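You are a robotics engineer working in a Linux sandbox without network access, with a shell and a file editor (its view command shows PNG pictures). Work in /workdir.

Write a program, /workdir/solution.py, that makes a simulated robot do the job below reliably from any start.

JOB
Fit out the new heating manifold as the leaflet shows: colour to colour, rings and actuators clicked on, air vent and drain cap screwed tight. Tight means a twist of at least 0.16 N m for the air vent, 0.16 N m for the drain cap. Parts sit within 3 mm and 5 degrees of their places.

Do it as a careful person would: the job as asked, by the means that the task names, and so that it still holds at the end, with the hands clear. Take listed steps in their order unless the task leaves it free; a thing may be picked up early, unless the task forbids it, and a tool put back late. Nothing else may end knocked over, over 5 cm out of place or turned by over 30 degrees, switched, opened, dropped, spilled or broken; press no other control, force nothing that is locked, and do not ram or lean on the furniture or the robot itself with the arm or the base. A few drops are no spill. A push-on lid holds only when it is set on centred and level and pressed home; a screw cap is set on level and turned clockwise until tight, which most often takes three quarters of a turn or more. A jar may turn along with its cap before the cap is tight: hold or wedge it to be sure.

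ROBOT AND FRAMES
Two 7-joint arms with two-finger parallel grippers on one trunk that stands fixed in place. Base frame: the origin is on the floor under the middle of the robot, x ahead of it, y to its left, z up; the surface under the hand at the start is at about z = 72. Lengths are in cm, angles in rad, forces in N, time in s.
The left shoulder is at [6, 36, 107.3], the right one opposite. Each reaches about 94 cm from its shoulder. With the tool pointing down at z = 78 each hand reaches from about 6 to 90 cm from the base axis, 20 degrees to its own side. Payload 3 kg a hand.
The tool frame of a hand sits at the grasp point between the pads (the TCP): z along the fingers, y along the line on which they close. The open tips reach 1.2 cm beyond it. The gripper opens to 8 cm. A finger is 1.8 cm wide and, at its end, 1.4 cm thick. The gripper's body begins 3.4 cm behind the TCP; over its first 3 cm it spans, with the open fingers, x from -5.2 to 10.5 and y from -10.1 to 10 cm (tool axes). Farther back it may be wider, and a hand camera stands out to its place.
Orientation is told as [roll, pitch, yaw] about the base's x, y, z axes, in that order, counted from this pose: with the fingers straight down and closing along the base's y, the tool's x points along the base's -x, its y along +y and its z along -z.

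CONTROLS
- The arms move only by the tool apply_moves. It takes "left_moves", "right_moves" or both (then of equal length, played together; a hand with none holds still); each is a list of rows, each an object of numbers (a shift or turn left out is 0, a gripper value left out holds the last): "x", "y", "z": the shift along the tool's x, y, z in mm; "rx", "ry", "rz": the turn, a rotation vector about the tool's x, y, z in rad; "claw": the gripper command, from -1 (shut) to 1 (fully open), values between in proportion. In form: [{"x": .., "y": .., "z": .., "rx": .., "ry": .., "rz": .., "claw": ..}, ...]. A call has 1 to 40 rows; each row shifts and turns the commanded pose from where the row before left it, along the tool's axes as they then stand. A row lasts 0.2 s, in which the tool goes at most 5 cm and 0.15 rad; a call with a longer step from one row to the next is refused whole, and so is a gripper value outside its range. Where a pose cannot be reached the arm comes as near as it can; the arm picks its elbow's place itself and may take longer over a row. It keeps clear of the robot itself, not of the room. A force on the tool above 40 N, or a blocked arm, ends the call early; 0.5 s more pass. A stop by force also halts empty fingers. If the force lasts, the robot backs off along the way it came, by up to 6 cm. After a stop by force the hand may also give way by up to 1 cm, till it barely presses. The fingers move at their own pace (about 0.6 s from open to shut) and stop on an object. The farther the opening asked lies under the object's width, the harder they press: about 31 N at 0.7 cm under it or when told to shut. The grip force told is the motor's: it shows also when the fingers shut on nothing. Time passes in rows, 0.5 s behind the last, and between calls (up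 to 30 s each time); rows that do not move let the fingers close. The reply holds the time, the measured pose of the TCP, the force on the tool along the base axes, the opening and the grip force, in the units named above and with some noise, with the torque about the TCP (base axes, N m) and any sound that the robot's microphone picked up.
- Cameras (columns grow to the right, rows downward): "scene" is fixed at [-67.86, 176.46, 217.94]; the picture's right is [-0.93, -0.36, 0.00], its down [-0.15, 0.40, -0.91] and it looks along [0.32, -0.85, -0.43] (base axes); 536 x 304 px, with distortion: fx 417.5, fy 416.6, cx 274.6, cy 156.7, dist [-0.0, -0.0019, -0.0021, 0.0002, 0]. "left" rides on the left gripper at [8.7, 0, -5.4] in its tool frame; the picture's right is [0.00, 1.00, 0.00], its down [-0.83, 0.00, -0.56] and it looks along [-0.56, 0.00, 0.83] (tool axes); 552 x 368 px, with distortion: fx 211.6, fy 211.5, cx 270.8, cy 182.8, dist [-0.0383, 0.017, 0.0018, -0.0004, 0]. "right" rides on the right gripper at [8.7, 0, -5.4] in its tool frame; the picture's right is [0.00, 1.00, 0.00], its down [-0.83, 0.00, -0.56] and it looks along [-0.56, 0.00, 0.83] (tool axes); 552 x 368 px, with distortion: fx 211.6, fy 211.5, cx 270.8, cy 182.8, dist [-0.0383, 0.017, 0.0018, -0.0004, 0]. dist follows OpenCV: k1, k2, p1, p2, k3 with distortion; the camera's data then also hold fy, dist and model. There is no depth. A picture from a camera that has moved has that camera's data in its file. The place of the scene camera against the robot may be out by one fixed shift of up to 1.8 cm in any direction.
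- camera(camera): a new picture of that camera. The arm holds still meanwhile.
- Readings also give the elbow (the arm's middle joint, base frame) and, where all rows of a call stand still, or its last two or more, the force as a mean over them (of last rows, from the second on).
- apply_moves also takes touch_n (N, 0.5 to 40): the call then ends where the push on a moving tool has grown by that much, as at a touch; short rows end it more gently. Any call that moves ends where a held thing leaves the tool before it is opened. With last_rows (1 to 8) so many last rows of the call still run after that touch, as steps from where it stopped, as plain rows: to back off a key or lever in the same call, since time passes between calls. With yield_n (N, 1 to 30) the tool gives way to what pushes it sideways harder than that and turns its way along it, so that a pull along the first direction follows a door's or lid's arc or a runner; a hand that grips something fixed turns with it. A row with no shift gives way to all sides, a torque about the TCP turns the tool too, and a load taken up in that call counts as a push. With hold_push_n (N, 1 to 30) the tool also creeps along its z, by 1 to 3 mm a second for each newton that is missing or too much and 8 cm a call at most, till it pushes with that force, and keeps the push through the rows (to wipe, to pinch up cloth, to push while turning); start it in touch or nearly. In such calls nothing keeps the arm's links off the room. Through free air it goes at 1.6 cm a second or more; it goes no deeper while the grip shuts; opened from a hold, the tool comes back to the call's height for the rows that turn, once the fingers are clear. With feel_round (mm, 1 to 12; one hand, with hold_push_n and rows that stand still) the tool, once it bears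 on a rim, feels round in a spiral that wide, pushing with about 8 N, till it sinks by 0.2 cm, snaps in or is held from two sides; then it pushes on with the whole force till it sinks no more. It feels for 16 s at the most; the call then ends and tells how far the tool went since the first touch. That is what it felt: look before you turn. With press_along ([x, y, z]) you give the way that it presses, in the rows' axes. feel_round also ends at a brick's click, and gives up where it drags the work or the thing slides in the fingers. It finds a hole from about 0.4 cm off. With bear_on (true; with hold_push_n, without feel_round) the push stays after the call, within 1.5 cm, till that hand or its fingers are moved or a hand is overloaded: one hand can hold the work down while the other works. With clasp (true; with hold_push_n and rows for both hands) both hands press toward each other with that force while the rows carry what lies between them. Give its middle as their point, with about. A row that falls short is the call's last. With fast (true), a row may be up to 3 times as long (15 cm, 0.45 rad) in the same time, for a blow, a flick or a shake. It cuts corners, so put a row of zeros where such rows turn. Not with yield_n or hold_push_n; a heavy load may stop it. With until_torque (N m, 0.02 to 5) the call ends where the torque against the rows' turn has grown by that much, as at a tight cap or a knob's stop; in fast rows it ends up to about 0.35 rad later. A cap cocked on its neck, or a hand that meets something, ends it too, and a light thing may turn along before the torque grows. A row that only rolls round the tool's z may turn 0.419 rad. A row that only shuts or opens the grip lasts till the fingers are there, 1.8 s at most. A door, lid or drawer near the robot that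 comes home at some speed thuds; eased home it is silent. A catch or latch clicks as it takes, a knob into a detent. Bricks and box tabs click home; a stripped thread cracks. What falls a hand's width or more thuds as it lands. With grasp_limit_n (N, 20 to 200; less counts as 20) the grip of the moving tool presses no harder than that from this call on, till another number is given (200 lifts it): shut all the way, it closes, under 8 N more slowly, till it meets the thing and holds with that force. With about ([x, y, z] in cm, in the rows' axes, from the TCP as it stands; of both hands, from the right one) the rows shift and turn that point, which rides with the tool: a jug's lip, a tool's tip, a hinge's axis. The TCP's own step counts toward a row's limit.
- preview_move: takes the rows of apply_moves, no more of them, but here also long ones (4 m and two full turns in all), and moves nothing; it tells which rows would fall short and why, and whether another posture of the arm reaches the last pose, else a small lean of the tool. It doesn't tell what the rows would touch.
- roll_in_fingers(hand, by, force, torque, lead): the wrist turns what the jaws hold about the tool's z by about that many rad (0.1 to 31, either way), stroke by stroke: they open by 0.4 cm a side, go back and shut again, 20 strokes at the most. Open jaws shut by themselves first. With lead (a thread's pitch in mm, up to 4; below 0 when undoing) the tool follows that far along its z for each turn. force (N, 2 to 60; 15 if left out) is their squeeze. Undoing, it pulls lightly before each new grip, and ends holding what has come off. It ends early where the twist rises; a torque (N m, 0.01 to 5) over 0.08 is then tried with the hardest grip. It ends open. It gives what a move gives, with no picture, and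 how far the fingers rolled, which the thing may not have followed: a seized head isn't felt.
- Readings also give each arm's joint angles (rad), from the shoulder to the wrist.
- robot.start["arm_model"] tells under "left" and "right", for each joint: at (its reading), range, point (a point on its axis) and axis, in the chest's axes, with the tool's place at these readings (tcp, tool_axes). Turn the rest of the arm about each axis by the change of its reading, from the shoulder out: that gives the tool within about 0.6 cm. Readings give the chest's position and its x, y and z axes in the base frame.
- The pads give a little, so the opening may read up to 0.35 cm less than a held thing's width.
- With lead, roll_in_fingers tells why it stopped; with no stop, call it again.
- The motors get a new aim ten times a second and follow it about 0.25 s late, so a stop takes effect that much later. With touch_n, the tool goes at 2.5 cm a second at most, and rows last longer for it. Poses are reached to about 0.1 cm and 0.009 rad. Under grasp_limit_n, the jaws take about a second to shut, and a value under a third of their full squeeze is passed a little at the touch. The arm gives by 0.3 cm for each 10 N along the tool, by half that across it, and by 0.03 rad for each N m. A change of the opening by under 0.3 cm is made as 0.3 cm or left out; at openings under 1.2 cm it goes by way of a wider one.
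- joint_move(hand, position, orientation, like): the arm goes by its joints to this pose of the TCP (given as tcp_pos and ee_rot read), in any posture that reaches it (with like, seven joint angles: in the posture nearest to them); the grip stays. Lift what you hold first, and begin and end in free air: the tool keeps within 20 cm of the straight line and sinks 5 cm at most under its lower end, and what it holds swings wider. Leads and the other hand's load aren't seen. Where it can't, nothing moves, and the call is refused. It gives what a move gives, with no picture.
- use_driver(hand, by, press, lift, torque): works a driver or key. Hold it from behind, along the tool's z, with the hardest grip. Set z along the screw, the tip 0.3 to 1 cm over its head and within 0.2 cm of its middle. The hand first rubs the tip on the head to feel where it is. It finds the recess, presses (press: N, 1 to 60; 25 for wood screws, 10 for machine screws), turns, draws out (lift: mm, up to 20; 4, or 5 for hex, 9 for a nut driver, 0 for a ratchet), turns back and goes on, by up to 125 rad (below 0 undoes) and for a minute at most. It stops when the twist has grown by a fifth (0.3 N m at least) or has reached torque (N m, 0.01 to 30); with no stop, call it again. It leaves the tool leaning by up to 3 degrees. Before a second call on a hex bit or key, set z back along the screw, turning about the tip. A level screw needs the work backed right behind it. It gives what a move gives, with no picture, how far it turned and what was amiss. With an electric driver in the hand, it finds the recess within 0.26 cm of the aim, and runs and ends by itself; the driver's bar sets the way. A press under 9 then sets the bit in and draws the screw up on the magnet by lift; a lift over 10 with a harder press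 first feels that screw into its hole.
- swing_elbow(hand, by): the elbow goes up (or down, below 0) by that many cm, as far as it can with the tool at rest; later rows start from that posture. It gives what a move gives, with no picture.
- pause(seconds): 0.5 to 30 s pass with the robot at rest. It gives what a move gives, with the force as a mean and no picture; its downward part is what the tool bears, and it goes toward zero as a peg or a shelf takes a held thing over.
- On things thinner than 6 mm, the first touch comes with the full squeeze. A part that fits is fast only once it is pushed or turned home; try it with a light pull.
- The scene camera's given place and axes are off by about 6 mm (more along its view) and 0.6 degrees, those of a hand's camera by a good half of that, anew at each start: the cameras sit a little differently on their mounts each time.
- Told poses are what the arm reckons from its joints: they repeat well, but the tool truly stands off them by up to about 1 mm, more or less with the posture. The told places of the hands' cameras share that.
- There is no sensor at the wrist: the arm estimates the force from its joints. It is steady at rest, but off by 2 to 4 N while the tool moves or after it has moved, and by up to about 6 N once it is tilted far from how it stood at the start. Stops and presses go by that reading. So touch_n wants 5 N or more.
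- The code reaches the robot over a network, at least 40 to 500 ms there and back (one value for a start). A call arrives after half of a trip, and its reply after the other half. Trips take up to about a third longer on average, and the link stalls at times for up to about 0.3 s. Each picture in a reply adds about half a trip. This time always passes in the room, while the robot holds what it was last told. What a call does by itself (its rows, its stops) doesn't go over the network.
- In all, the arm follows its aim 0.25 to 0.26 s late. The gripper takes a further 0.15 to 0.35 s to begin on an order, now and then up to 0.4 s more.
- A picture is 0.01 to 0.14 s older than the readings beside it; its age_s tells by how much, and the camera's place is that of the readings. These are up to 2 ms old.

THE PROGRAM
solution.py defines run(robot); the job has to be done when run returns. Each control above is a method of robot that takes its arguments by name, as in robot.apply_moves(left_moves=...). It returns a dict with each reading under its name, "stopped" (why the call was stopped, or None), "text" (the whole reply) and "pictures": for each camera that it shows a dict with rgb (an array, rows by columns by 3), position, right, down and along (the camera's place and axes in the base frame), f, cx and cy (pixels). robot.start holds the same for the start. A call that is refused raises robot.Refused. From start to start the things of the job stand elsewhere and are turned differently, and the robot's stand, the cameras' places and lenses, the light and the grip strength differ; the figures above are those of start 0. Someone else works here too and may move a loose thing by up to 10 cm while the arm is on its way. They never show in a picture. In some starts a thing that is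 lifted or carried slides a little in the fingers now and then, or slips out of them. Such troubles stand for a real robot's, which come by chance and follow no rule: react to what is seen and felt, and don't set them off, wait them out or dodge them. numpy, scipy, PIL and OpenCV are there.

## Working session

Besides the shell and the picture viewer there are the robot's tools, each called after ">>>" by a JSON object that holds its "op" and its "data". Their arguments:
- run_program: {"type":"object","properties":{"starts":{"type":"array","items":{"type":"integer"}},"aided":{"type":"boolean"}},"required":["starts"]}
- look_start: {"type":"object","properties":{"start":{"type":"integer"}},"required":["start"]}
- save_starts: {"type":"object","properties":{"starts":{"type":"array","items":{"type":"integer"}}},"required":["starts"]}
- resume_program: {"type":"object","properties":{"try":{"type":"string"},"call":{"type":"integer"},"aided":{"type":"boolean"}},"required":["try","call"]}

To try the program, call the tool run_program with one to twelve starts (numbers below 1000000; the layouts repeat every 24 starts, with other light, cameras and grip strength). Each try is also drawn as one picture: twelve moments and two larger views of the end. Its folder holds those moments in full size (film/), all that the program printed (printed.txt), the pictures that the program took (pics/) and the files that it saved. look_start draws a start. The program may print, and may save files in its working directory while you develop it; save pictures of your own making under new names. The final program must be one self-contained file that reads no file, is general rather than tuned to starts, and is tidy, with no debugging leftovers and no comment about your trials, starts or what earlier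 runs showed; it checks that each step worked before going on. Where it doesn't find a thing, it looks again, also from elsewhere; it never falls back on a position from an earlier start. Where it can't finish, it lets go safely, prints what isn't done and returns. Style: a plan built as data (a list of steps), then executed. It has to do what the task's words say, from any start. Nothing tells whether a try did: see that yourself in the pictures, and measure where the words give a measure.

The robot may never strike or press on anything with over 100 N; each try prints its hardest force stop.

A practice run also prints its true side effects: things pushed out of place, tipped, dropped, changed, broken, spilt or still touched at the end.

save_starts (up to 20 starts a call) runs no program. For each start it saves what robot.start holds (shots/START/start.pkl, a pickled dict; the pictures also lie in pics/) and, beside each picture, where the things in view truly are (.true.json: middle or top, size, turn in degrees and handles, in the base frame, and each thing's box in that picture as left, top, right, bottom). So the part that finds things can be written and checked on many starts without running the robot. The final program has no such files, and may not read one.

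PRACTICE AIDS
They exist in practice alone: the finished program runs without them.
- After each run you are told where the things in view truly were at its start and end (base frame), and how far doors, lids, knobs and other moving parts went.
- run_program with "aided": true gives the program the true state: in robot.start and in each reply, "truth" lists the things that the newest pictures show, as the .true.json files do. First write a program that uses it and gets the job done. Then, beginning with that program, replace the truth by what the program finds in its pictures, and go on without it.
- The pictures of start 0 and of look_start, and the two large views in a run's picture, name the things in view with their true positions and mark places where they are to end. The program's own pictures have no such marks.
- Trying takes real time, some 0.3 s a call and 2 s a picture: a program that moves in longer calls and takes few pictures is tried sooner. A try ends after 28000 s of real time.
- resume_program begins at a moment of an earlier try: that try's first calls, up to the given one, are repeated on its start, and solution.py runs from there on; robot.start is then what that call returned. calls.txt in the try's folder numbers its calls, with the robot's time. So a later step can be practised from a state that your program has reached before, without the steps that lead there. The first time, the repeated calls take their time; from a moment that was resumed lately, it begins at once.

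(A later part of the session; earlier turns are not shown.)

```bash
cd /workdir; ls; ls runs | tail -20; wc -l src/*.py
```

```text
dev
pics
runs
shots
solution.py
src
start0
tmp
013_start8
014_start2
015_start12
015_start16
015_start25
015_start4
015_start7
015_start9
016_start4
017_start0
017_start25
017_start7
018_start0
018_start25
019_start27
019_start28
019_start29
019_start30
019_start32
019_start35
  138 src/a_solids.py
  135 src/b_models.py
  213 src/c_vision.py
  185 src/d_world.py
  320 src/e_planner.py
  120 src/f_arm.py
  422 src/g_fitter.py
 1533 total
```

```bash
cd /workdir; cat src/g_fitter.py
```

```text
# ---------------------------------------------------------------- doing the job

@dataclass(frozen=True)
class Step:
    """Fit a part of this kind to the seat at (x, y) in the manifold's frame."""
    kind: Kind
    x: float
    y: float


PLAN = ([Step(CAP, RETURN, STUD), Step(VENT, SUPPLY, STUD)]
        + [Step(kind, bar, y) for kind, bar in ((METER, SUPPLY), (RING, SUPPLY), (INSERT, RETURN))
           for y, _ in CIRCUITS.values()]
        + [Step(ACTUATORS[name], RETURN, y) for name, (y, _) in CIRCUITS.items()]
        + [Step(RED_DIAL, SUPPLY, WELL), Step(BLUE_DIAL, RETURN, WELL)])

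# Places (x, y, z, yaw, pitch) from which the left hand looks over the table; the right hand's are mirrored.
LOOKOUTS = [(66, 6, 92, 0, 0), (72, 14, 90, -0.9, -0.25), (72, 8, 90, 0.9, 0.2), (64, 30, 92, 0, 0),
            (80, 28, 92, 0, 0.15), (72, 40, 92, -1.3, 0.1), (74, 42, 92, 0.7, 0)]
MORE_LOOKOUTS = [(60, 42, 92, -0.5, 0), (58, 20, 90, -1.5, 0.3), (60, 0, 90, 0.3, 0.3), (76, 0, 92, -1.2, 0.2),
                 (80, 12, 92, -0.3, 0.3), (76, 22, 90, -2.4, 0.2), (84, 40, 92, -0.5, 0.1)]
PARKING = (66, 48, 100, 0, 0)
OVERHEAD = 92
PUSH_LIMIT, THREAD_PITCH, TIGHT_TWIST = 29, 0.15, 0.18
ATTEMPTS = 16        # carries and mishaps allowed for one step


def lookout(side, x, y, z, yaw, pitch):
    return pose((x, SIGNS[side] * y, z), turn(UP * SIGNS[side] * yaw) @ turn((0, pitch, 0)) @ DOWN)


def onto(source, target):
    """The smallest motion that lays one part pose's foot and axis on another's."""
    cross = np.cross(source[:3, 2], target[:3, 2])
    angle = math.atan2(np.linalg.norm(cross), source[:3, 2] @ target[:3, 2])
    return pose(target[:3, 3], turn(cross / np.sinc(angle / np.pi))) @ pose(-source[:3, 3])


def is_started(part, seat):
    """Whether the part already stands in line on the seat."""
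    x, y, z = part.pose[:3, 3] - seat[:3, 3]
    return math.hypot(x, y) < 0.3 and -0.5 < z < 1.5 and part.tilt < 0.12


def log(*items):  # DEV
    with open("log.txt", "a") as file:  # DEV
        print("  ", *[np.round(item, 2) + 0.0 if isinstance(item, (float, np.ndarray)) else item for item in items], file=file)  # DEV


class Fitter:
    """Carries out the steps with one arm at a time."""

    def __init__(self, robot):
        self.arms = {side: Arm(robot, side) for side in SIGNS}
        self.arm, self.world, self.refused = self.arms["left"], None, []
        self.held = self.hold = self.grips = None    # the part in the fingers, its pose in the tool frame, the grip

    def record(self, what, part, expected):  # DEV
        import pickle  # DEV
        picture = dict(self.arm.last, rgb=cv2.imencode(".jpg", self.arm.last["rgb"], [1, 97])[1])  # DEV
        camera = self.arm.camera  # DEV
        with open("record.pkl", "ab") as file:  # DEV
            pickle.dump(dict(what=what, picture=picture, camera=(camera.mount, camera.fix, camera.wood), opening=self.arm.opening, tool=self.arm.tool, side=self.arm.side, kind=part.kind.name, expected=expected, manifold=self.world.manifold, others=[(p.kind.name, p.pose, p.fitted) for p in self.world.parts if p is not part]), file)  # DEV

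    # -- getting about

    def go_overhead(self, goal):
        arm = self.arm
        if not arm.move(raised(arm.tool, max(OVERHEAD - arm.tool[2, 3], 0)), goal):
            raise Trouble("the arm was stopped on its way: " + arm.stopped)

    def park(self):
        self.go_overhead(lookout(self.arm.side, *PARKING))
        if self.arm.is_twisted:
            log("twisted", self.arm.side, self.arm.joints)  # DEV
            self.arm.untwist()
            log("untwisted", self.arm.joints, self.arm.stopped)  # DEV

    def use(self, side):
        """Make this the working arm, with the other one out of its way."""
        if side != self.arm.side:
            self.park()
            self.arm = self.arms[side]
        if self.arm.is_twisted:
            self.park()
        return self.arm

    def travel(self, goal, opening):
        """Rise, cross and come down to a safe height over the goal."""
        arm = self.arm
        if self.held:
            self.held.pose = arm.tool @ self.hold
        path = between(arm.side, arm.tool, goal, count=16)
        rise = Planner(self.world).headroom(arm.side, path, max(opening, arm.opening), self.held)
        level = (path[:, 2, 3] + rise).max()
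        start, over, end = (raised(arm.tool, max(level - arm.tool[2, 3], 0)), raised(goal, level - goal[2, 3]),
                            raised(goal, rise[-1]))
        rows = rows_along(arm.path(start, start, over, over, end))
        if not self.held:
            rows[len(arm.path(start))].update(claw(opening))
        if not (arm.play(rows) and arm.trim(end, 0.15)):
            log("short", end[:3, 3], arm.tool[:3, 3], arm.joints)  # DEV
            if not arm.is_twisted:
                self.refused.append((arm.side, goal))
            raise Trouble("the arm did not get where it was sent " + arm.stopped)

    # -- looking

    def missing(self):
        kinds = [step.kind for step in PLAN]
        for part in self.world.parts:
            kinds.remove(part.kind)
        return kinds

    def scan(self, side, lookouts):
        pictures = []
        for place in lookouts:
            arm = self.use(side)
            self.go_overhead(lookout(side, *place))
            if arm.opening < 7.5:
                arm.open(8)
            pictures.append(arm.picture())
        if arm.camera.wood is None:
            arm.camera.wood = wood_tone(pictures[:3])
        return [View(picture, arm.camera, arm.opening) for picture in pictures]

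    def survey(self):
        """Look over the table with both hands, from more places if something is not found."""
        views = {side: [] for side in sorted(SIGNS, key=lambda side: (side == self.arm.side) != bool(self.world))}
        for lookouts in (LOOKOUTS, MORE_LOOKOUTS):
            for side in views:
                views[side] += self.scan(side, lookouts)
            everything = views["right"] + views["left"]
            rough = spot_manifold(everything)
            if rough is None:
                continue
            if not self.world or np.linalg.norm(rough[:3, 3] - self.world.manifold[:3, 3]) > 1.5:
                self.world = self.world or World(rough)
                self.world.move_manifold(calibrate(calibrate(rough, views["left"]), views["right"]))
            self.world.review(everything)
            known = list(self.world.parts)  # DEV
            self.world.search(self.missing(), everything)
            log("survey", self.world.manifold[:3, 3], "missing", [kind.name for kind in self.missing()])  # DEV
            [log("  new", part.kind.name, part.middle, np.degrees(part.tilt), np.array(part.score)) for part in self.world.parts if part not in known]  # DEV
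            if not self.missing():
                return
        if not self.world:
            raise Trouble("the manifold is not to be seen")

    def watch_hold(self, view):
        """Measure how the part now sits in the fingers."""
        part = self.held
        part.pose = self.arm.tool @ self.hold
        expected = part.pose  # DEV
        self.record("hold", part, expected)  # DEV
        self.world.track(part, view, (0.12, 0.12, 0.4, 0.03, 0.03, 0.03))
        self.hold = np.linalg.inv(self.arm.tool) @ part.pose
        log("hold", self.world.support(part, [view], self.world.scene([part]))[1], "shift", part.middle - Part(part.kind, expected).middle, "tilt", part.pose[:2, 2] - expected[:2, 2], "q", self.arm.joints)  # DEV

    # -- taking, setting down and dragging

    def close_in(self, transfer):
        """Bring the hand over the part and measure it; the tool pose at which to meet it, or None to plan anew."""
        arm, part = self.use(transfer.side), transfer.part
        for goals in ([transfer.pick], [transfer.pick, transfer.place]):
            if not arm.reaches(*goals):
                log("refused", len(goals), arm.joints)  # DEV
                self.refused.append((arm.side, goals[-1]))
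                return None
        self.travel(transfer.pick, transfer.grips.opening)
        view, before = arm.look(), part.pose
        spread = (0.3, 0.3, 0.01, 0.003, 0.003, 0.15) if part.at_rest else (0.3, 0.3, 0.15, 0.15, 0.15, 0.15)
        self.record("pick", part, before)  # DEV
        share = self.world.track(part, view, spread)
        log("pick", share, "shift", part.middle - Part(part.kind, before).middle, "tilt", part.pose[:, 2][:3] - before[:3, 2], "q", arm.joints)  # DEV
        if share < 0.08 or self.world.has_changed(view):
            raise Trouble(f"things have moved near the {part.kind.name}")
        pick = onto(before, part.pose) @ transfer.pick
        if np.linalg.norm(pick[:3, 3] - transfer.pick[:3, 3]) > 0.4:
            return None
        arm.trim(raised(pick, arm.tool[2, 3] - pick[2, 3]))
        return pick

    def take(self, part, grips, pick):
        arm = self.arm
        if not (arm.lower(pick) and arm.trim(pick)):
            self.refused.append((arm.side, pick))
            raise Trouble(f"the hand met something on its way to the {part.kind.name} {arm.stopped}")
        arm.open(0)
        log("grip", arm.opening, "of", grips.width, "off", arm.tool[:3, 3] - pick[:3, 3], "F", arm.force)  # DEV
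        if abs(arm.opening - grips.width) > 0.5:
            arm.open(grips.opening)
            raise Trouble(f"the fingers did not close on the {part.kind.name}")
        self.held, self.hold, self.grips = part, np.linalg.inv(grips.tools[0]), grips

    def let_go(self):
        self.held.pose = self.arm.tool @ self.hold
        self.held = None
        self.arm.open(self.grips.opening)

    def set_down(self, transfer):
        arm, part = self.arm, self.held
        self.travel(transfer.place, arm.opening)
        self.watch_hold(arm.look())
        place = onto(part.pose, transfer.target) @ arm.tool
        arm.trim(raised(place, arm.tool[2, 3] - place[2, 3]), 0.15)
        arm.lower(raised(place, 0.8))
        arm.lower(raised(place, -0.05), 0.15, 5)
        log("down", arm.tool[:3, 3] - place[:3, 3], arm.stopped[-30:], "F", arm.force)  # DEV
        if arm.tool[2, 3] > place[2, 3] + 0.6:
            self.refused.append((arm.side, transfer.place))
            raise Trouble(f"something is in the way of setting the {part.kind.name} down")
        self.let_go()
        self.world.settle(part)

    def drag(self, transfer, pick):
        """Press the shut fingers lightly on the part and slide it along."""
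        arm = self.arm
        arm.lower(raised(pick, 0.6))
        arm.lower(raised(pick, -0.7), 0.15, 5)
        log("drag from", arm.tool[:3, 3] - pick[:3, 3], arm.force)  # DEV
        goal = transfer.place @ np.linalg.inv(transfer.pick) @ arm.tool
        arm.play(rows_along([arm.tool] * 4 + list(between(arm.side, arm.tool, goal, 0.3))),
                 hold_push_n=6, press_along=arm.downward)
        log("drag to", arm.tool[:3, 3] - goal[:3, 3], arm.force, arm.stopped)  # DEV
        transfer.part.pose = transfer.target
        self.survey()

    def free_hand(self):
        """After a trouble: if the part is still in the fingers, set it down where there is room."""
        arm, part = self.arm, self.held
        if part and abs(arm.opening - self.grips.width) < 0.5 and "left the tool" not in arm.stopped:
            planner = Planner(self.world, self.refused)
            grips = replace(self.grips, tools=np.linalg.inv(self.hold)[None])
            transfers = [transfer for heading in (None, np.pi, 0)
                         for transfer in sorted(planner.set_down(arm.side, part, grips, [arm.tool], heading), key=cheapest)]
            try:
                if transfers:
                    self.set_down(transfers[0])
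            except Trouble as trouble:
                print(f"{part.kind.name}: {trouble}")
                return self.free_hand()
            if self.held:
                arm.lower(raised(arm.tool, BOARD_TOP - arm.tool[2, 3]), 0.3, 6)
        if self.held:
            self.let_go()

    # -- fitting

    def seat(self, step):
        return pose(self.world.point(step.x, step.y, step.kind.seat))

    def aim(self, step, transfer):
        """Hold the part just over its seat, as the camera sees both."""
        arm, part = self.arm, self.held
        home = onto(transfer.place @ self.hold, self.seat(step)) @ transfer.place
        self.travel(home, arm.opening)
        rim = Planner(self.world).rim(part, self.seat(step))
        for _ in range(3):
            arm.lower(raised(home, rim + 1.2))
            view = arm.look()
            self.watch_hold(view)
            before = self.world.manifold[:3, 3]  # DEV
            if not self.world.track_manifold(view):
                raise Trouble("the manifold has moved")
            log("manifold", self.world.manifold[:3, 3] - before)  # DEV
            guess, home = home, self.home(step)
            if abs(home - guess).max() < 0.3:
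                break
        arm.trim(raised(home, rim + 0.4), 0.04)

    def home(self, step):
        """The tool pose that has the held part home on its seat."""
        return onto(self.arm.tool @ self.hold, self.seat(step)) @ self.arm.tool

    def enter(self, step, feel):
        """Lower the part till it bears; False if it stays on a rim, even after feeling round if that is asked."""
        arm, kind, home = self.arm, step.kind, self.home(step)
        for touch in (6, 9):
            arm.lower(raised(arm.tool, home[2, 3] - arm.tool[2, 3] - 0.1), 0.2, touch)
            log("touch", kind.seat + arm.tool[2, 3] - home[2, 3], arm.tool[:2, 3] - home[:2, 3], "F", arm.force, arm.heard)  # DEV
            if arm.tool[2, 3] - home[2, 3] < kind.mouth - kind.seat:
                return True
        if feel:
            arm.play([{}] * 8, hold_push_n=8, feel_round=4, press_along=arm.downward)
            log("felt", kind.seat + arm.tool[2, 3] - home[2, 3], arm.tool[:2, 3] - home[:2, 3], arm.stopped)  # DEV
        return arm.tool[2, 3] - home[2, 3] < kind.mouth - kind.seat

    def press(self, step):
        """Push straight down in small steps, giving way sideways, then take the load off; True if it went home."""
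        arm, home, clicks = self.arm, self.home(step), step.kind.fastening == "click"
        start, calm, sent = arm.tool[:3, 3], arm.force, np.zeros(3)
        inward = unit((shoulder(arm.side) - start) * (1, 1, 0))
        for _ in range(20):
            load = arm.force - calm
            there = arm.tool[2, 3] < home[2, 3] + 0.1 and load[2] > 18 and not clicks
            if "snap" in arm.heard or there or load[2] > PUSH_LIMIT or arm.stopped and sent.any():
                break
            push = 0.25 * (0.15 * inward - UP) + 0.008 * load * (1, 1, 0)
            arm.shift(push)
            sent = sent + push
        pressed = arm.force[2] - calm[2] > 18 and arm.tool[2, 3] < home[2, 3] + (0.05 if clicks else 0.35)
        log("press", step.kind.seat + arm.tool[2, 3] - home[2, 3], "load", arm.force - calm, "sent", sent, arm.heard, arm.stopped)  # DEV
        if not arm.stopped:
            arm.shift(0.9 * (arm.tool[:3, 3] - start - sent))
        return "snap" in arm.heard or pressed

    def screw(self, step):
        """Turn the part clockwise, stroke by stroke; True once it has stood a firm twist in three strokes out of four."""
        arm, start, firm = self.arm, self.arm.tool, []
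        pivot, angle = (start @ self.hold)[:3, 3], STROKE * 2 * np.pi / len(SPINS)
        sink, height = THREAD_PITCH * angle / (2 * np.pi), pivot[2] - self.seat(step)[2, 3]
        for stroke in range(18):
            drop = min(0.1 + stroke * sink, height + 0.1)
            arc = [raised(nudged(start, np.r_[0, 0, 0, -UP * angle * share], pivot), -drop - sink * share)
                   for share in np.linspace(0, 1, 17)]
            if stroke:
                back = [tool for tool in arc if (turn_vector(tool[:3, :3] @ arm.tool[:3, :3].T) @ UP) > 0.02]
                arm.play(rows_along([arm.tool] + back[::-1]))
                arm.trim(arc[0], 0.04)
                arm.open(0)
            arm.play(rows_along([arm.tool] + arc[1:]), until_torque=0.6)
            halted, torque = "torque grew" in arm.stopped, arm.torque[2]
            force = arm.force  # DEV
            arm.open(self.grips.opening)
            firm.append(halted or torque - arm.torque[2] > TIGHT_TWIST)
            log("stroke", stroke, arm.tool[2, 3] - start[2, 3], "T", torque, "open", arm.torque[2], "twist", torque - arm.torque[2], "F", force, arm.force, halted, arm.heard)  # DEV
            if sum(firm[-4:]) == 3:
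                return True
        return False

    def is_seated(self, part, step):
        """Draw the hand back and see whether the part sits down on its seat."""
        arm = self.arm
        self.travel(arm.tool, arm.opening)
        view = arm.look()
        if not self.world.track_manifold(view):
            raise Trouble("the manifold has moved")
        part.pose = self.seat(step)
        self.record("seated", part, part.pose)  # DEV
        share = self.world.track(part, view, (0.03, 0.03, 0.5, 0.01, 0.01, 0.01))
        log("seated", share, "proud", part.pose[2, 3] - self.seat(step)[2, 3])  # DEV
        return share >= 0 and part.pose[2, 3] < self.seat(step)[2, 3] + 0.35

    def fit(self, step, transfer):
        """Fasten the held part on its seat and check it."""
        part, inside = self.held, is_started(self.held, self.seat(step))
        self.arm.heard = ""
        for feel in (False, False, True):
            if not inside:
                self.aim(step, transfer)
                inside = self.enter(step, feel)
        if not inside:
            raise Trouble("it found no way into its seat")
        fast = self.screw(step) if step.kind.fastening == "screw" else self.press(step)
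        self.let_go()
        if not (self.is_seated(part, step) and fast):
            raise Trouble("it is not home yet")
        part.pose, part.fitted = self.seat(step), True

    def advance(self, step):
        """Make one carry toward the step; True once the step is done."""
        seat = self.seat(step)
        parts = [part for part in self.world.parts if part.kind is step.kind and not part.fitted]
        parts = [part for part in parts if self.world.on_manifold(part.middle)] or parts
        transfer = Planner(self.world, self.refused).next_transfer(parts, seat)
        if not transfer:
            self.refused.clear()
            raise Trouble(f"no {step.kind.name} can be taken")
        if transfer.way == "fit" and is_started(transfer.part, seat):
            transfer.pick = onto(seat, transfer.part.pose) @ transfer.place
        log(">>", transfer.part.kind.name, transfer.side, transfer.part.middle, transfer.way, transfer.target[:3, 3], transfer.cost, "lean", np.degrees(np.arccos(-transfer.pick[2, 2] * 0.99999)), np.degrees(np.arccos(-transfer.place[2, 2] * 0.99999)), "calls", CALLS[0])  # DEV
        pick = self.close_in(transfer)
        if pick is None:
            return False
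        if transfer.way == "drag":
            self.drag(transfer, pick)
            return False
        self.take(transfer.part, transfer.grips, pick)
        if transfer.way == "set down":
            self.set_down(transfer)
            return False
        self.fit(step, transfer)
        return True

    def carry_out(self, step):
        """Work at the step till it is done, looking afresh after each trouble."""
        stale = not self.world
        for _ in range(ATTEMPTS):
            try:
                if stale:
                    self.survey()
                stale = False
                if self.advance(step):
                    return True
            except (Trouble, self.arm.robot.Refused) as trouble:
                print(f"{step.kind.name}: {trouble}")
                log("!!", step.kind.name, str(trouble), self.arm.tool[:3, 3], "calls", CALLS[0])  # DEV
                self.free_hand()
                stale = True
        return False


CALLS = [0]  # DEV
def run(robot):
    class Counter:  # DEV
        def __getattr__(self, name, robot=robot):  # DEV
            CALLS[0] += name in ("apply_moves", "camera", "preview_move", "joint_move")  # DEV
            return getattr(robot, name)  # DEV
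    robot = Counter()  # DEV
    fitter = Fitter(robot)
    left = list(PLAN)
    while left and fitter.carry_out(left[0]):
        left.pop(0)
    if left:
        print("Not done:", ", ".join(step.kind.name for step in left))
    try:
        fitter.park()
    except (Trouble, robot.Refused) as trouble:
        print("The arm is not parked:", trouble)
```

```bash
cd /workdir; cat src/e_planner.py
```

```text
# ---------------------------------------------------------------- choosing grips

SIGNS = {"right": -1, "left": 1}
DOWN = np.diag([-1.0, 1.0, -1.0])                       # tool axes with the fingers straight down
ARM_LENGTH, TOOL_LENGTH, WRIST_OFFSET = 71.9, 20.7, 8.8
ROLL_MIDDLE, ROLL_RANGE = 0.78, 2.55                    # of the last joint, counted away from the arm's side
SPINS = np.array([pose(axes=turn(UP * angle)) for angle in np.radians(np.arange(0, 360, 15))])
CELL, CORNER, CELLS = 0.15, np.array([35.0, -90.0]), np.array([560, 1200])
MARGINS = {0.15: 0, 0.3: 2.5, 0.45: 1.0, 0.75: 0.5}     # room round the hand -> cost of not having it
SPARE_OPENING = 1.1
STROKE = 8                                              # a screwing stroke, in steps of SPINS
DETOUR = 3.0                                            # cost of setting a part down on the way


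def shoulder(side):
    return np.array([6, 36 * SIGNS[side], 107.3])


def bearing(side, point):
    x, y, _ = point - shoulder(side)
    return math.atan2(y, x)


def posture(side, tools):
    """For each tool pose: the wrist's centre, the reach to spare and the roll of the last joint."""
    axis = tools[..., :3, 2]
    flange = tools[..., :3, 3] - TOOL_LENGTH * axis
    inward = unit(np.cross(axis, np.cross(shoulder(side) - flange, axis)))
    wrist, middle = flange + WRIST_OFFSET * inward, -SIGNS[side] * ROLL_MIDDLE
    roll = np.arctan2((inward * tools[..., :3, 1]).sum(-1), (inward * tools[..., :3, 0]).sum(-1))
    spare = ARM_LENGTH - np.linalg.norm(wrist - shoulder(side), axis=-1)
    return wrist, spare, (roll - middle + np.pi) % (2 * np.pi) - np.pi + middle


@lru_cache(maxsize=32)
def hand_points(opening):
    """Points on the fingers and on the rest of the hand, in the tool frame."""
    solids = hand_solids(opening)
    fingers = solids["at"][:, 2] > -3.4
    return skin(solids[fingers], 0.5), skin(solids[~fingers], 1.2)


def arm_points(side, tools, opening):
    """Points on the hand and under the wrist for each tool pose, lowered by the headroom they need."""
    fingers, body = hand_points(round(opening, 1))
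    points = np.r_[fingers, body] @ tools[:, :3, :3].swapaxes(1, 2) + tools[:, None, :3, 3]
    points[..., 2] -= np.r_[np.where(fingers[:, 2] > -1, 0.13, 0.3), np.full(len(body), 0.4)]
    wrist = posture(side, tools)[0]
    ahead = unit(wrist - shoulder(side))
    across = unit(np.cross(ahead, tools[:, :3, 2]))
    grid = np.stack(np.meshgrid(np.arange(-6, 4.1, 2), np.arange(-10, 10.1, 2)), -1).reshape(-1, 2)
    return np.concatenate([points, wrist[:, None] + grid @ np.stack([ahead, across], 1) - 6.2 * UP], 1)


def relief(solids, heights=None):
    """The height of the solids as seen from above, on top of the given heights."""
    heights = np.zeros(CELLS, np.float32) if heights is None else heights.copy()
    for solid in solids:
        extent = abs(solid["axes"][:2]) @ solid["half"]
        low, high = (np.clip((solid["at"][:2] + sign * extent - CORNER) // CELL + (sign > 0), 0, CELLS).astype(int)
                     for sign in (-1, 1))
        window, eye = heights[low[0]:high[0], low[1]:high[1]], solid["at"] + 1e4 * UP
        spots = (np.argwhere(np.ones_like(window)) + low + 0.5) * CELL + CORNER
        rays = unit(np.c_[spots - eye[:2], np.full(len(spots), -1e4)])
        top = eye[2] + cast(solid[None], eye, rays)[0] * rays[:, 2]
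        np.maximum(window, top.reshape(window.shape), out=window, casting="same_kind")
    return heights


def widened(heights, margin):
    steps = np.arange(-round(margin / CELL), round(margin / CELL) + 1) * CELL
    return cv2.dilate(heights, (np.hypot(steps, steps[:, None]) < margin + CELL / 2).astype(np.uint8))


def depth(points, *reliefs):
    """How far each set of points lies under each relief at the most."""
    cells = np.clip(((points[..., :2] - CORNER) / CELL).astype(int), 0, CELLS - 1) @ (CELLS[1], 1)
    return [(heights.ravel()[cells] - points[..., 2]).max(-1) for heights in reliefs]


@dataclass(eq=False)
class Grips:
    """Ways to hold a part: tool poses in its frame and their costs."""
    tools: np.ndarray
    costs: np.ndarray
    width: float
    opening: float

    def only(self, chosen):
        return Grips(self.tools[chosen], self.costs[chosen], self.width, self.opening)


@lru_cache(maxsize=None)
def side_grips(kind, corners=False):
    """Grips across a part at any lean to its axis; with corners, also anywhere on its waist and on the pads."""
    heights = {height: 0.3 * rank for rank, height in enumerate(kind.grips)}
    pads = {(0, 0.2): 0.05, (0, 0.5): 0, (0, 0.8): 0.4}
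    if corners:
        low, high = kind.waist
        heights = dict(zip(np.linspace(low + 0.35, high - 0.35, 5), (2, 1, 0.5, 1, 2))) | heights
        pads |= {(-0.55, 0.85): 2, (0.55, 0.85): 2}
    tools, costs = zip(*[(pose(UP * height, turn((0, lean, 0)) @ DOWN) @ pose((-x, 0, -z)), first_cost + second_cost)
                         for height, first_cost in heights.items() for (x, z), second_cost in pads.items()
                         for lean in np.radians(np.arange(-180, 180, 7.5))])
    return Grips(np.array(tools), np.array(costs), kind.width, 2 * kind.girth + SPARE_OPENING)


@lru_cache(maxsize=None)
def fingertips():
    """Poses of the shut hand in which its lowest edge is just over a point."""
    leans = np.radians(np.arange(-45, 46, 7.5))
    tools = [pose(UP * 0.25, turn((0, lean, 0)) @ DOWN) @ pose((0.9 * np.sign(lean), 0, -1.2)) for lean in leans]
    return Grips(np.array(tools), np.zeros(len(tools)), 0, 0)


@lru_cache(maxsize=None)
def end_grips(kind):
    """Grips on a lying part's two ends."""
    tools = [pose(UP * kind.height / 2, turn(UP * lean) @ turn((way * np.pi / 2, 0, 0))) @ pose(-UP * out)
             for way in (-1, 1) for lean in np.radians((0, 7.5)) for out in (0.2, 0.5, 0.8)]
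    return Grips(np.array(tools), np.full(len(tools), 3.0), kind.height, kind.height + SPARE_OPENING)


@dataclass(eq=False)
class Transfer:
    """One carry: which hand takes which part, how, and where it leaves it."""
    cost: float
    side: str
    part: Part
    grips: Grips
    pick: np.ndarray
    place: np.ndarray
    target: np.ndarray   # the part's pose after the carry
    way: str             # fit, set down or drag


class Planner:
    """Finds carries that are in reach and keep the hand clear of everything but the part."""

    def __init__(self, world, refused=()):
        self.world, self.refused, self.reliefs = world, refused, {}
        walls = [box((-40, 50), (way * 61, way * 100), (0, 28), ANY) for way in (-1, 1)]
        self.fixed = relief(join([placed(join([KIT] + walls), world.manifold)]
                                 + [part.solids for part in world.parts if part.fitted]))

    def heights(self, without):
        """Reliefs of everything but these parts, one for each margin."""
        if without not in self.reliefs:
            loose = [part.solids for part in self.world.parts if not part.fitted and part not in without]
            heights = relief(join(loose), self.fixed)
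            self.reliefs[without] = [widened(heights, margin) for margin in MARGINS]
        return self.reliefs[without]

    def rate(self, side, tools, grips, held, without):
        """Cost of coming straight down to each tool pose, round the held part; infinite where it can't be done."""
        _, spare, roll = posture(side, tools)
        roll = abs(roll + SIGNS[side] * ROLL_MIDDLE)
        lean = np.arccos(np.clip(-tools[..., 2, 2], -1, 1))
        costs = (lean / 0.6) ** 2 + 0.6 * np.maximum(2.5 - spare, 0) + 0.05 * roll ** 2 + 20 * tools[..., 2, 1] ** 2
        possible = (spare > 0.4) & (roll < ROLL_RANGE) & (lean < 0.95) & (abs(tools[..., 2, 1]) < 0.2)
        for other_side, tool in self.refused:
            possible &= (other_side != side) | (abs(tools - tool).max((-1, -2)) > 0.3)
        costs[~possible] = np.inf
        if possible.any():
            tools, heights = tools[possible], self.heights(without)
            own, *others = depth(arm_points(side, tools, grips.opening), relief(held.solids), *heights)
            pads = hand_points(grips.width)[0] @ tools[:, :3, :3].swapaxes(1, 2) + tools[:, None, :3, 3]
            blocked = np.max([own, others[0], depth(pads, heights[0])[0] + 0.13], 0) > 0
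            costs[possible] += np.where(blocked, np.inf, list(MARGINS.values()) @ (np.array(others) > 0))
        return costs

    def approach(self, side, grips, frame, held, without, screwing=False):
        """For each grip: the cost of its best turn about the frame's axis, and that tool pose."""
        tools = frame @ SPINS[:, None] @ grips.tools
        costs = self.rate(side, tools, grips, held, without)
        if screwing:
            costs = 2 * np.max([np.roll(costs, step, 0) for step in range(STROKE + 1)], 0)
        return costs.min(0), tools[costs.argmin(0), np.arange(len(grips.costs))]

    def takes(self, side, grips, frame, held, without):
        """The grips with which the hand can take the part, at their full cost, and the tool poses."""
        costs, tools = self.approach(side, grips, frame, held, without)
        chosen = np.isfinite(costs)
        return Grips(grips.tools, grips.costs + costs, grips.width, grips.opening).only(chosen), tools[chosen]

    def carry(self, side, part, grips, picks, target, way):
        """The best transfer to the target with one of these grips, as a list of one or none."""
        screwing = way == "fit" and part.kind.fastening == "screw"
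        costs, places = self.approach(side, grips, target, Part(part.kind, target), (part,), screwing)
        costs = costs + grips.costs
        return [Transfer(costs[best], side, part, grips.only([best]), picks[best], places[best], target, way)
                for best in np.argsort(costs)[:1] if costs[best] < np.inf]

    def headroom(self, side, tools, opening, held):
        """How far each tool pose has to be raised to pass well over everything, parts out of sight included."""
        points = arm_points(side, tools, opening)
        if held:
            load = skin(placed(held.solids, np.linalg.inv(tools[0])), 0.8)
            points = np.concatenate([points, load @ tools[:, :3, :3].swapaxes(1, 2) + tools[:, None, :3, 3]], 1)
        heights = np.maximum(widened(self.heights((held,))[-1], 0.75), BOARD_TOP + METER.height)
        return depth(points, heights)[0] + 0.8

    def rim(self, part, seat):
        """How high over the seat the part's foot has to be to clear what it is to slide into or over."""
        return depth(seat[None, :3, 3], self.heights((part,))[-1])[0]

    def direct(self, part, frame, seat):
        """Transfers that take the part from the frame straight to the seat."""
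        grips, held = side_grips(part.kind), Part(part.kind, frame)
        return [transfer for side in SIGNS for transfer in
                self.carry(side, part, *self.takes(side, grips, frame, held, (part,)), seat, "fit")]

    def spots(self, part, count=5):
        """The roomiest places on the board in front of the manifold, each well apart from the others."""
        points = np.array([self.world.point(x, y) for x in (-15.5, -14, -12.5) for y in np.arange(-34, 35, 1.5)])
        others = join([placed(join([MANIFOLD, HOLDERS]), self.world.manifold)]
                      + [other.solids for other in self.world.parts if other is not part])
        room = gap(others, points + UP)
        worth = np.where(room > part.kind.radius + 1.2, np.minimum(room, 6.5) - 0.08 * abs(points[:, 1]), -np.inf)
        while count and worth.max() > -np.inf:
            best = points[np.argmax(worth)]
            worth[np.linalg.norm(points - best, axis=1) < 6] = -np.inf
            count -= 1
            yield best

    def set_down(self, side, part, grips, picks, heading=None):
        """Transfers that leave the part on a free spot: upright, or lying at that heading from the shoulder."""
        kind, transfers = part.kind, []
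        for spot in self.spots(part) if len(picks) else ():
            tilt, yaw = (0, 0) if heading is None else (np.radians(kind.side_rests[-1]), bearing(side, spot) + heading)
            target = self.world.resting(kind, spot, kind.height / 2, tilt, yaw)
            transfers += self.carry(side, part, grips, picks, target, "set down")
        return transfers

    def ways(self, kind, frame, cramped):
        """Grips, their frame and the heading in which the part is left, the most useful first.

        A lying part may be gripped askew, as the closing pads swing it into line, or by its ends unless it is hollow."""
        sides, corners = side_grips(kind), side_grips(kind, True)
        if cramped:
            sides = corners = replace(corners, opening=corners.opening - 0.45)
        axis, middle = frame[:3, 2], Part(kind, frame).middle
        yield from ((sides, frame, None), (corners, frame, None), (sides, frame, np.pi))
        if axis[2] < -0.4:
            yield corners, frame, 0
        elif axis[2] < 0.4:
            level = nudged(frame, np.r_[0, 0, 0, np.cross(axis, -UP) * axis[2]], middle)
            holds = [(sides, frame)] if kind in ACTUATORS.values() else [(end_grips(kind), level), (sides, frame)]
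            yield from ((grips, nudged(where, np.r_[0, 0, 0, UP * skew], middle), np.pi)
                        for skew in (0, 0.25, -0.25, 0.5, -0.5) for grips, where in holds)

    def aside(self, part, frame, without, cramped=False, only_upright=False):
        """Transfers that take the part from the frame to a free spot: upright if it can be done, else lying."""
        for grips, where, heading in self.ways(part.kind, frame, cramped):
            if only_upright and heading is not None:
                break
            held = Part(part.kind, frame)
            transfers = [transfer for side in SIGNS for transfer in
                         self.set_down(side, part, *self.takes(side, grips, where, held, without), heading)]
            if transfers:
                return transfers
        return []

    def unblock(self, part, involved=()):
        """Transfers that clear away a loose part that is in the way of taking this one."""
        loose = tuple(other for other in self.world.parts if not other.fitted)
        for wish in sorted(self.aside(part, part.pose, loose), key=cheapest)[:1]:
            points = arm_points(wish.side, wish.pick[None], wish.grips.opening)
            for other in loose:
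                if other not in involved + (part,) and depth(points, widened(relief(other.solids), 0.45))[0] > 0:
                    transfers = self.aside(other, other.pose, (other,)) or self.unblock(other, involved + (part,))
                    if transfers:
                        return transfers
        return []

    def drags(self, part):
        """Transfers that slide the part under the shut fingertips to where it can be gripped."""
        top = pose(np.r_[part.middle[:2], relief(part.solids).max()])
        scene, outside, transfers = self.world.scene([part]), skin(part.solids, 0.4), []
        for side in SIGNS:
            tools = (top @ SPINS[:, None] @ fingertips().tools).reshape(-1, 4, 4)
            costs = self.rate(side, tools, fingertips(), part, (part,))
            tools, costs = tools[costs < np.inf], costs[costs < np.inf]
            for shift in [length * spin[:3, 0] for length in (2.5, 5, 8) for spin in SPINS[::2] if len(tools)]:
                target = pose(shift) @ part.pose
                way = np.linspace(0.2, 1, 5)[:, None] * shift
                if gap(scene, outside + way[:, None]).min() < -0.15 or np.ptp(self.world.ground(part.middle + way)):
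                    continue
                total = costs + np.max([self.rate(side, pose(by) @ tools, fingertips(), part, (part,)) for by in way], 0)
                pick, cost = tools[total.argmin()], total.min() + 0.3 * np.linalg.norm(shift)
                transfers += [Transfer(cost + later.cost, side, part, fingertips(), pick, pose(shift) @ pick, target, "drag")
                              for later in (self.aside(part, target, (part,)) if cost < np.inf else ())]
        return transfers

    def onward(self, transfer, seat):
        """The least cost of bringing a part to the seat from where the transfer leaves it."""
        part, frame = transfer.part, transfer.target
        costs = [later.cost for later in self.direct(part, frame, seat)]
        if not costs and frame[2, 2] < 0.9:
            costs = [2 * DETOUR + later.cost for later in self.aside(part, frame, (part,), only_upright=True)]
        return min(costs, default=30)

    def next_transfer(self, parts, seat):
        """The next carry on the cheapest way of bringing one of the parts to the seat, or None."""
        transfers = [transfer for part in parts for transfer in self.direct(part, part.pose, seat)]
        if all(transfer.cost > DETOUR for transfer in transfers):
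            for part in parts:
                for transfer in sorted(self.aside(part, part.pose, (part,)), key=cheapest)[:6]:
                    transfer.cost = DETOUR + (transfer.cost + self.onward(transfer, seat)) / 2
                    transfers.append(transfer)
        for remedy in (self.unblock, lambda part: self.aside(part, part.pose, (part,), cramped=True), self.drags):
            for part in parts:
                transfers = transfers or remedy(part)
        return min(transfers, key=cheapest, default=None)


def cheapest(transfer):
    return transfer.cost
```

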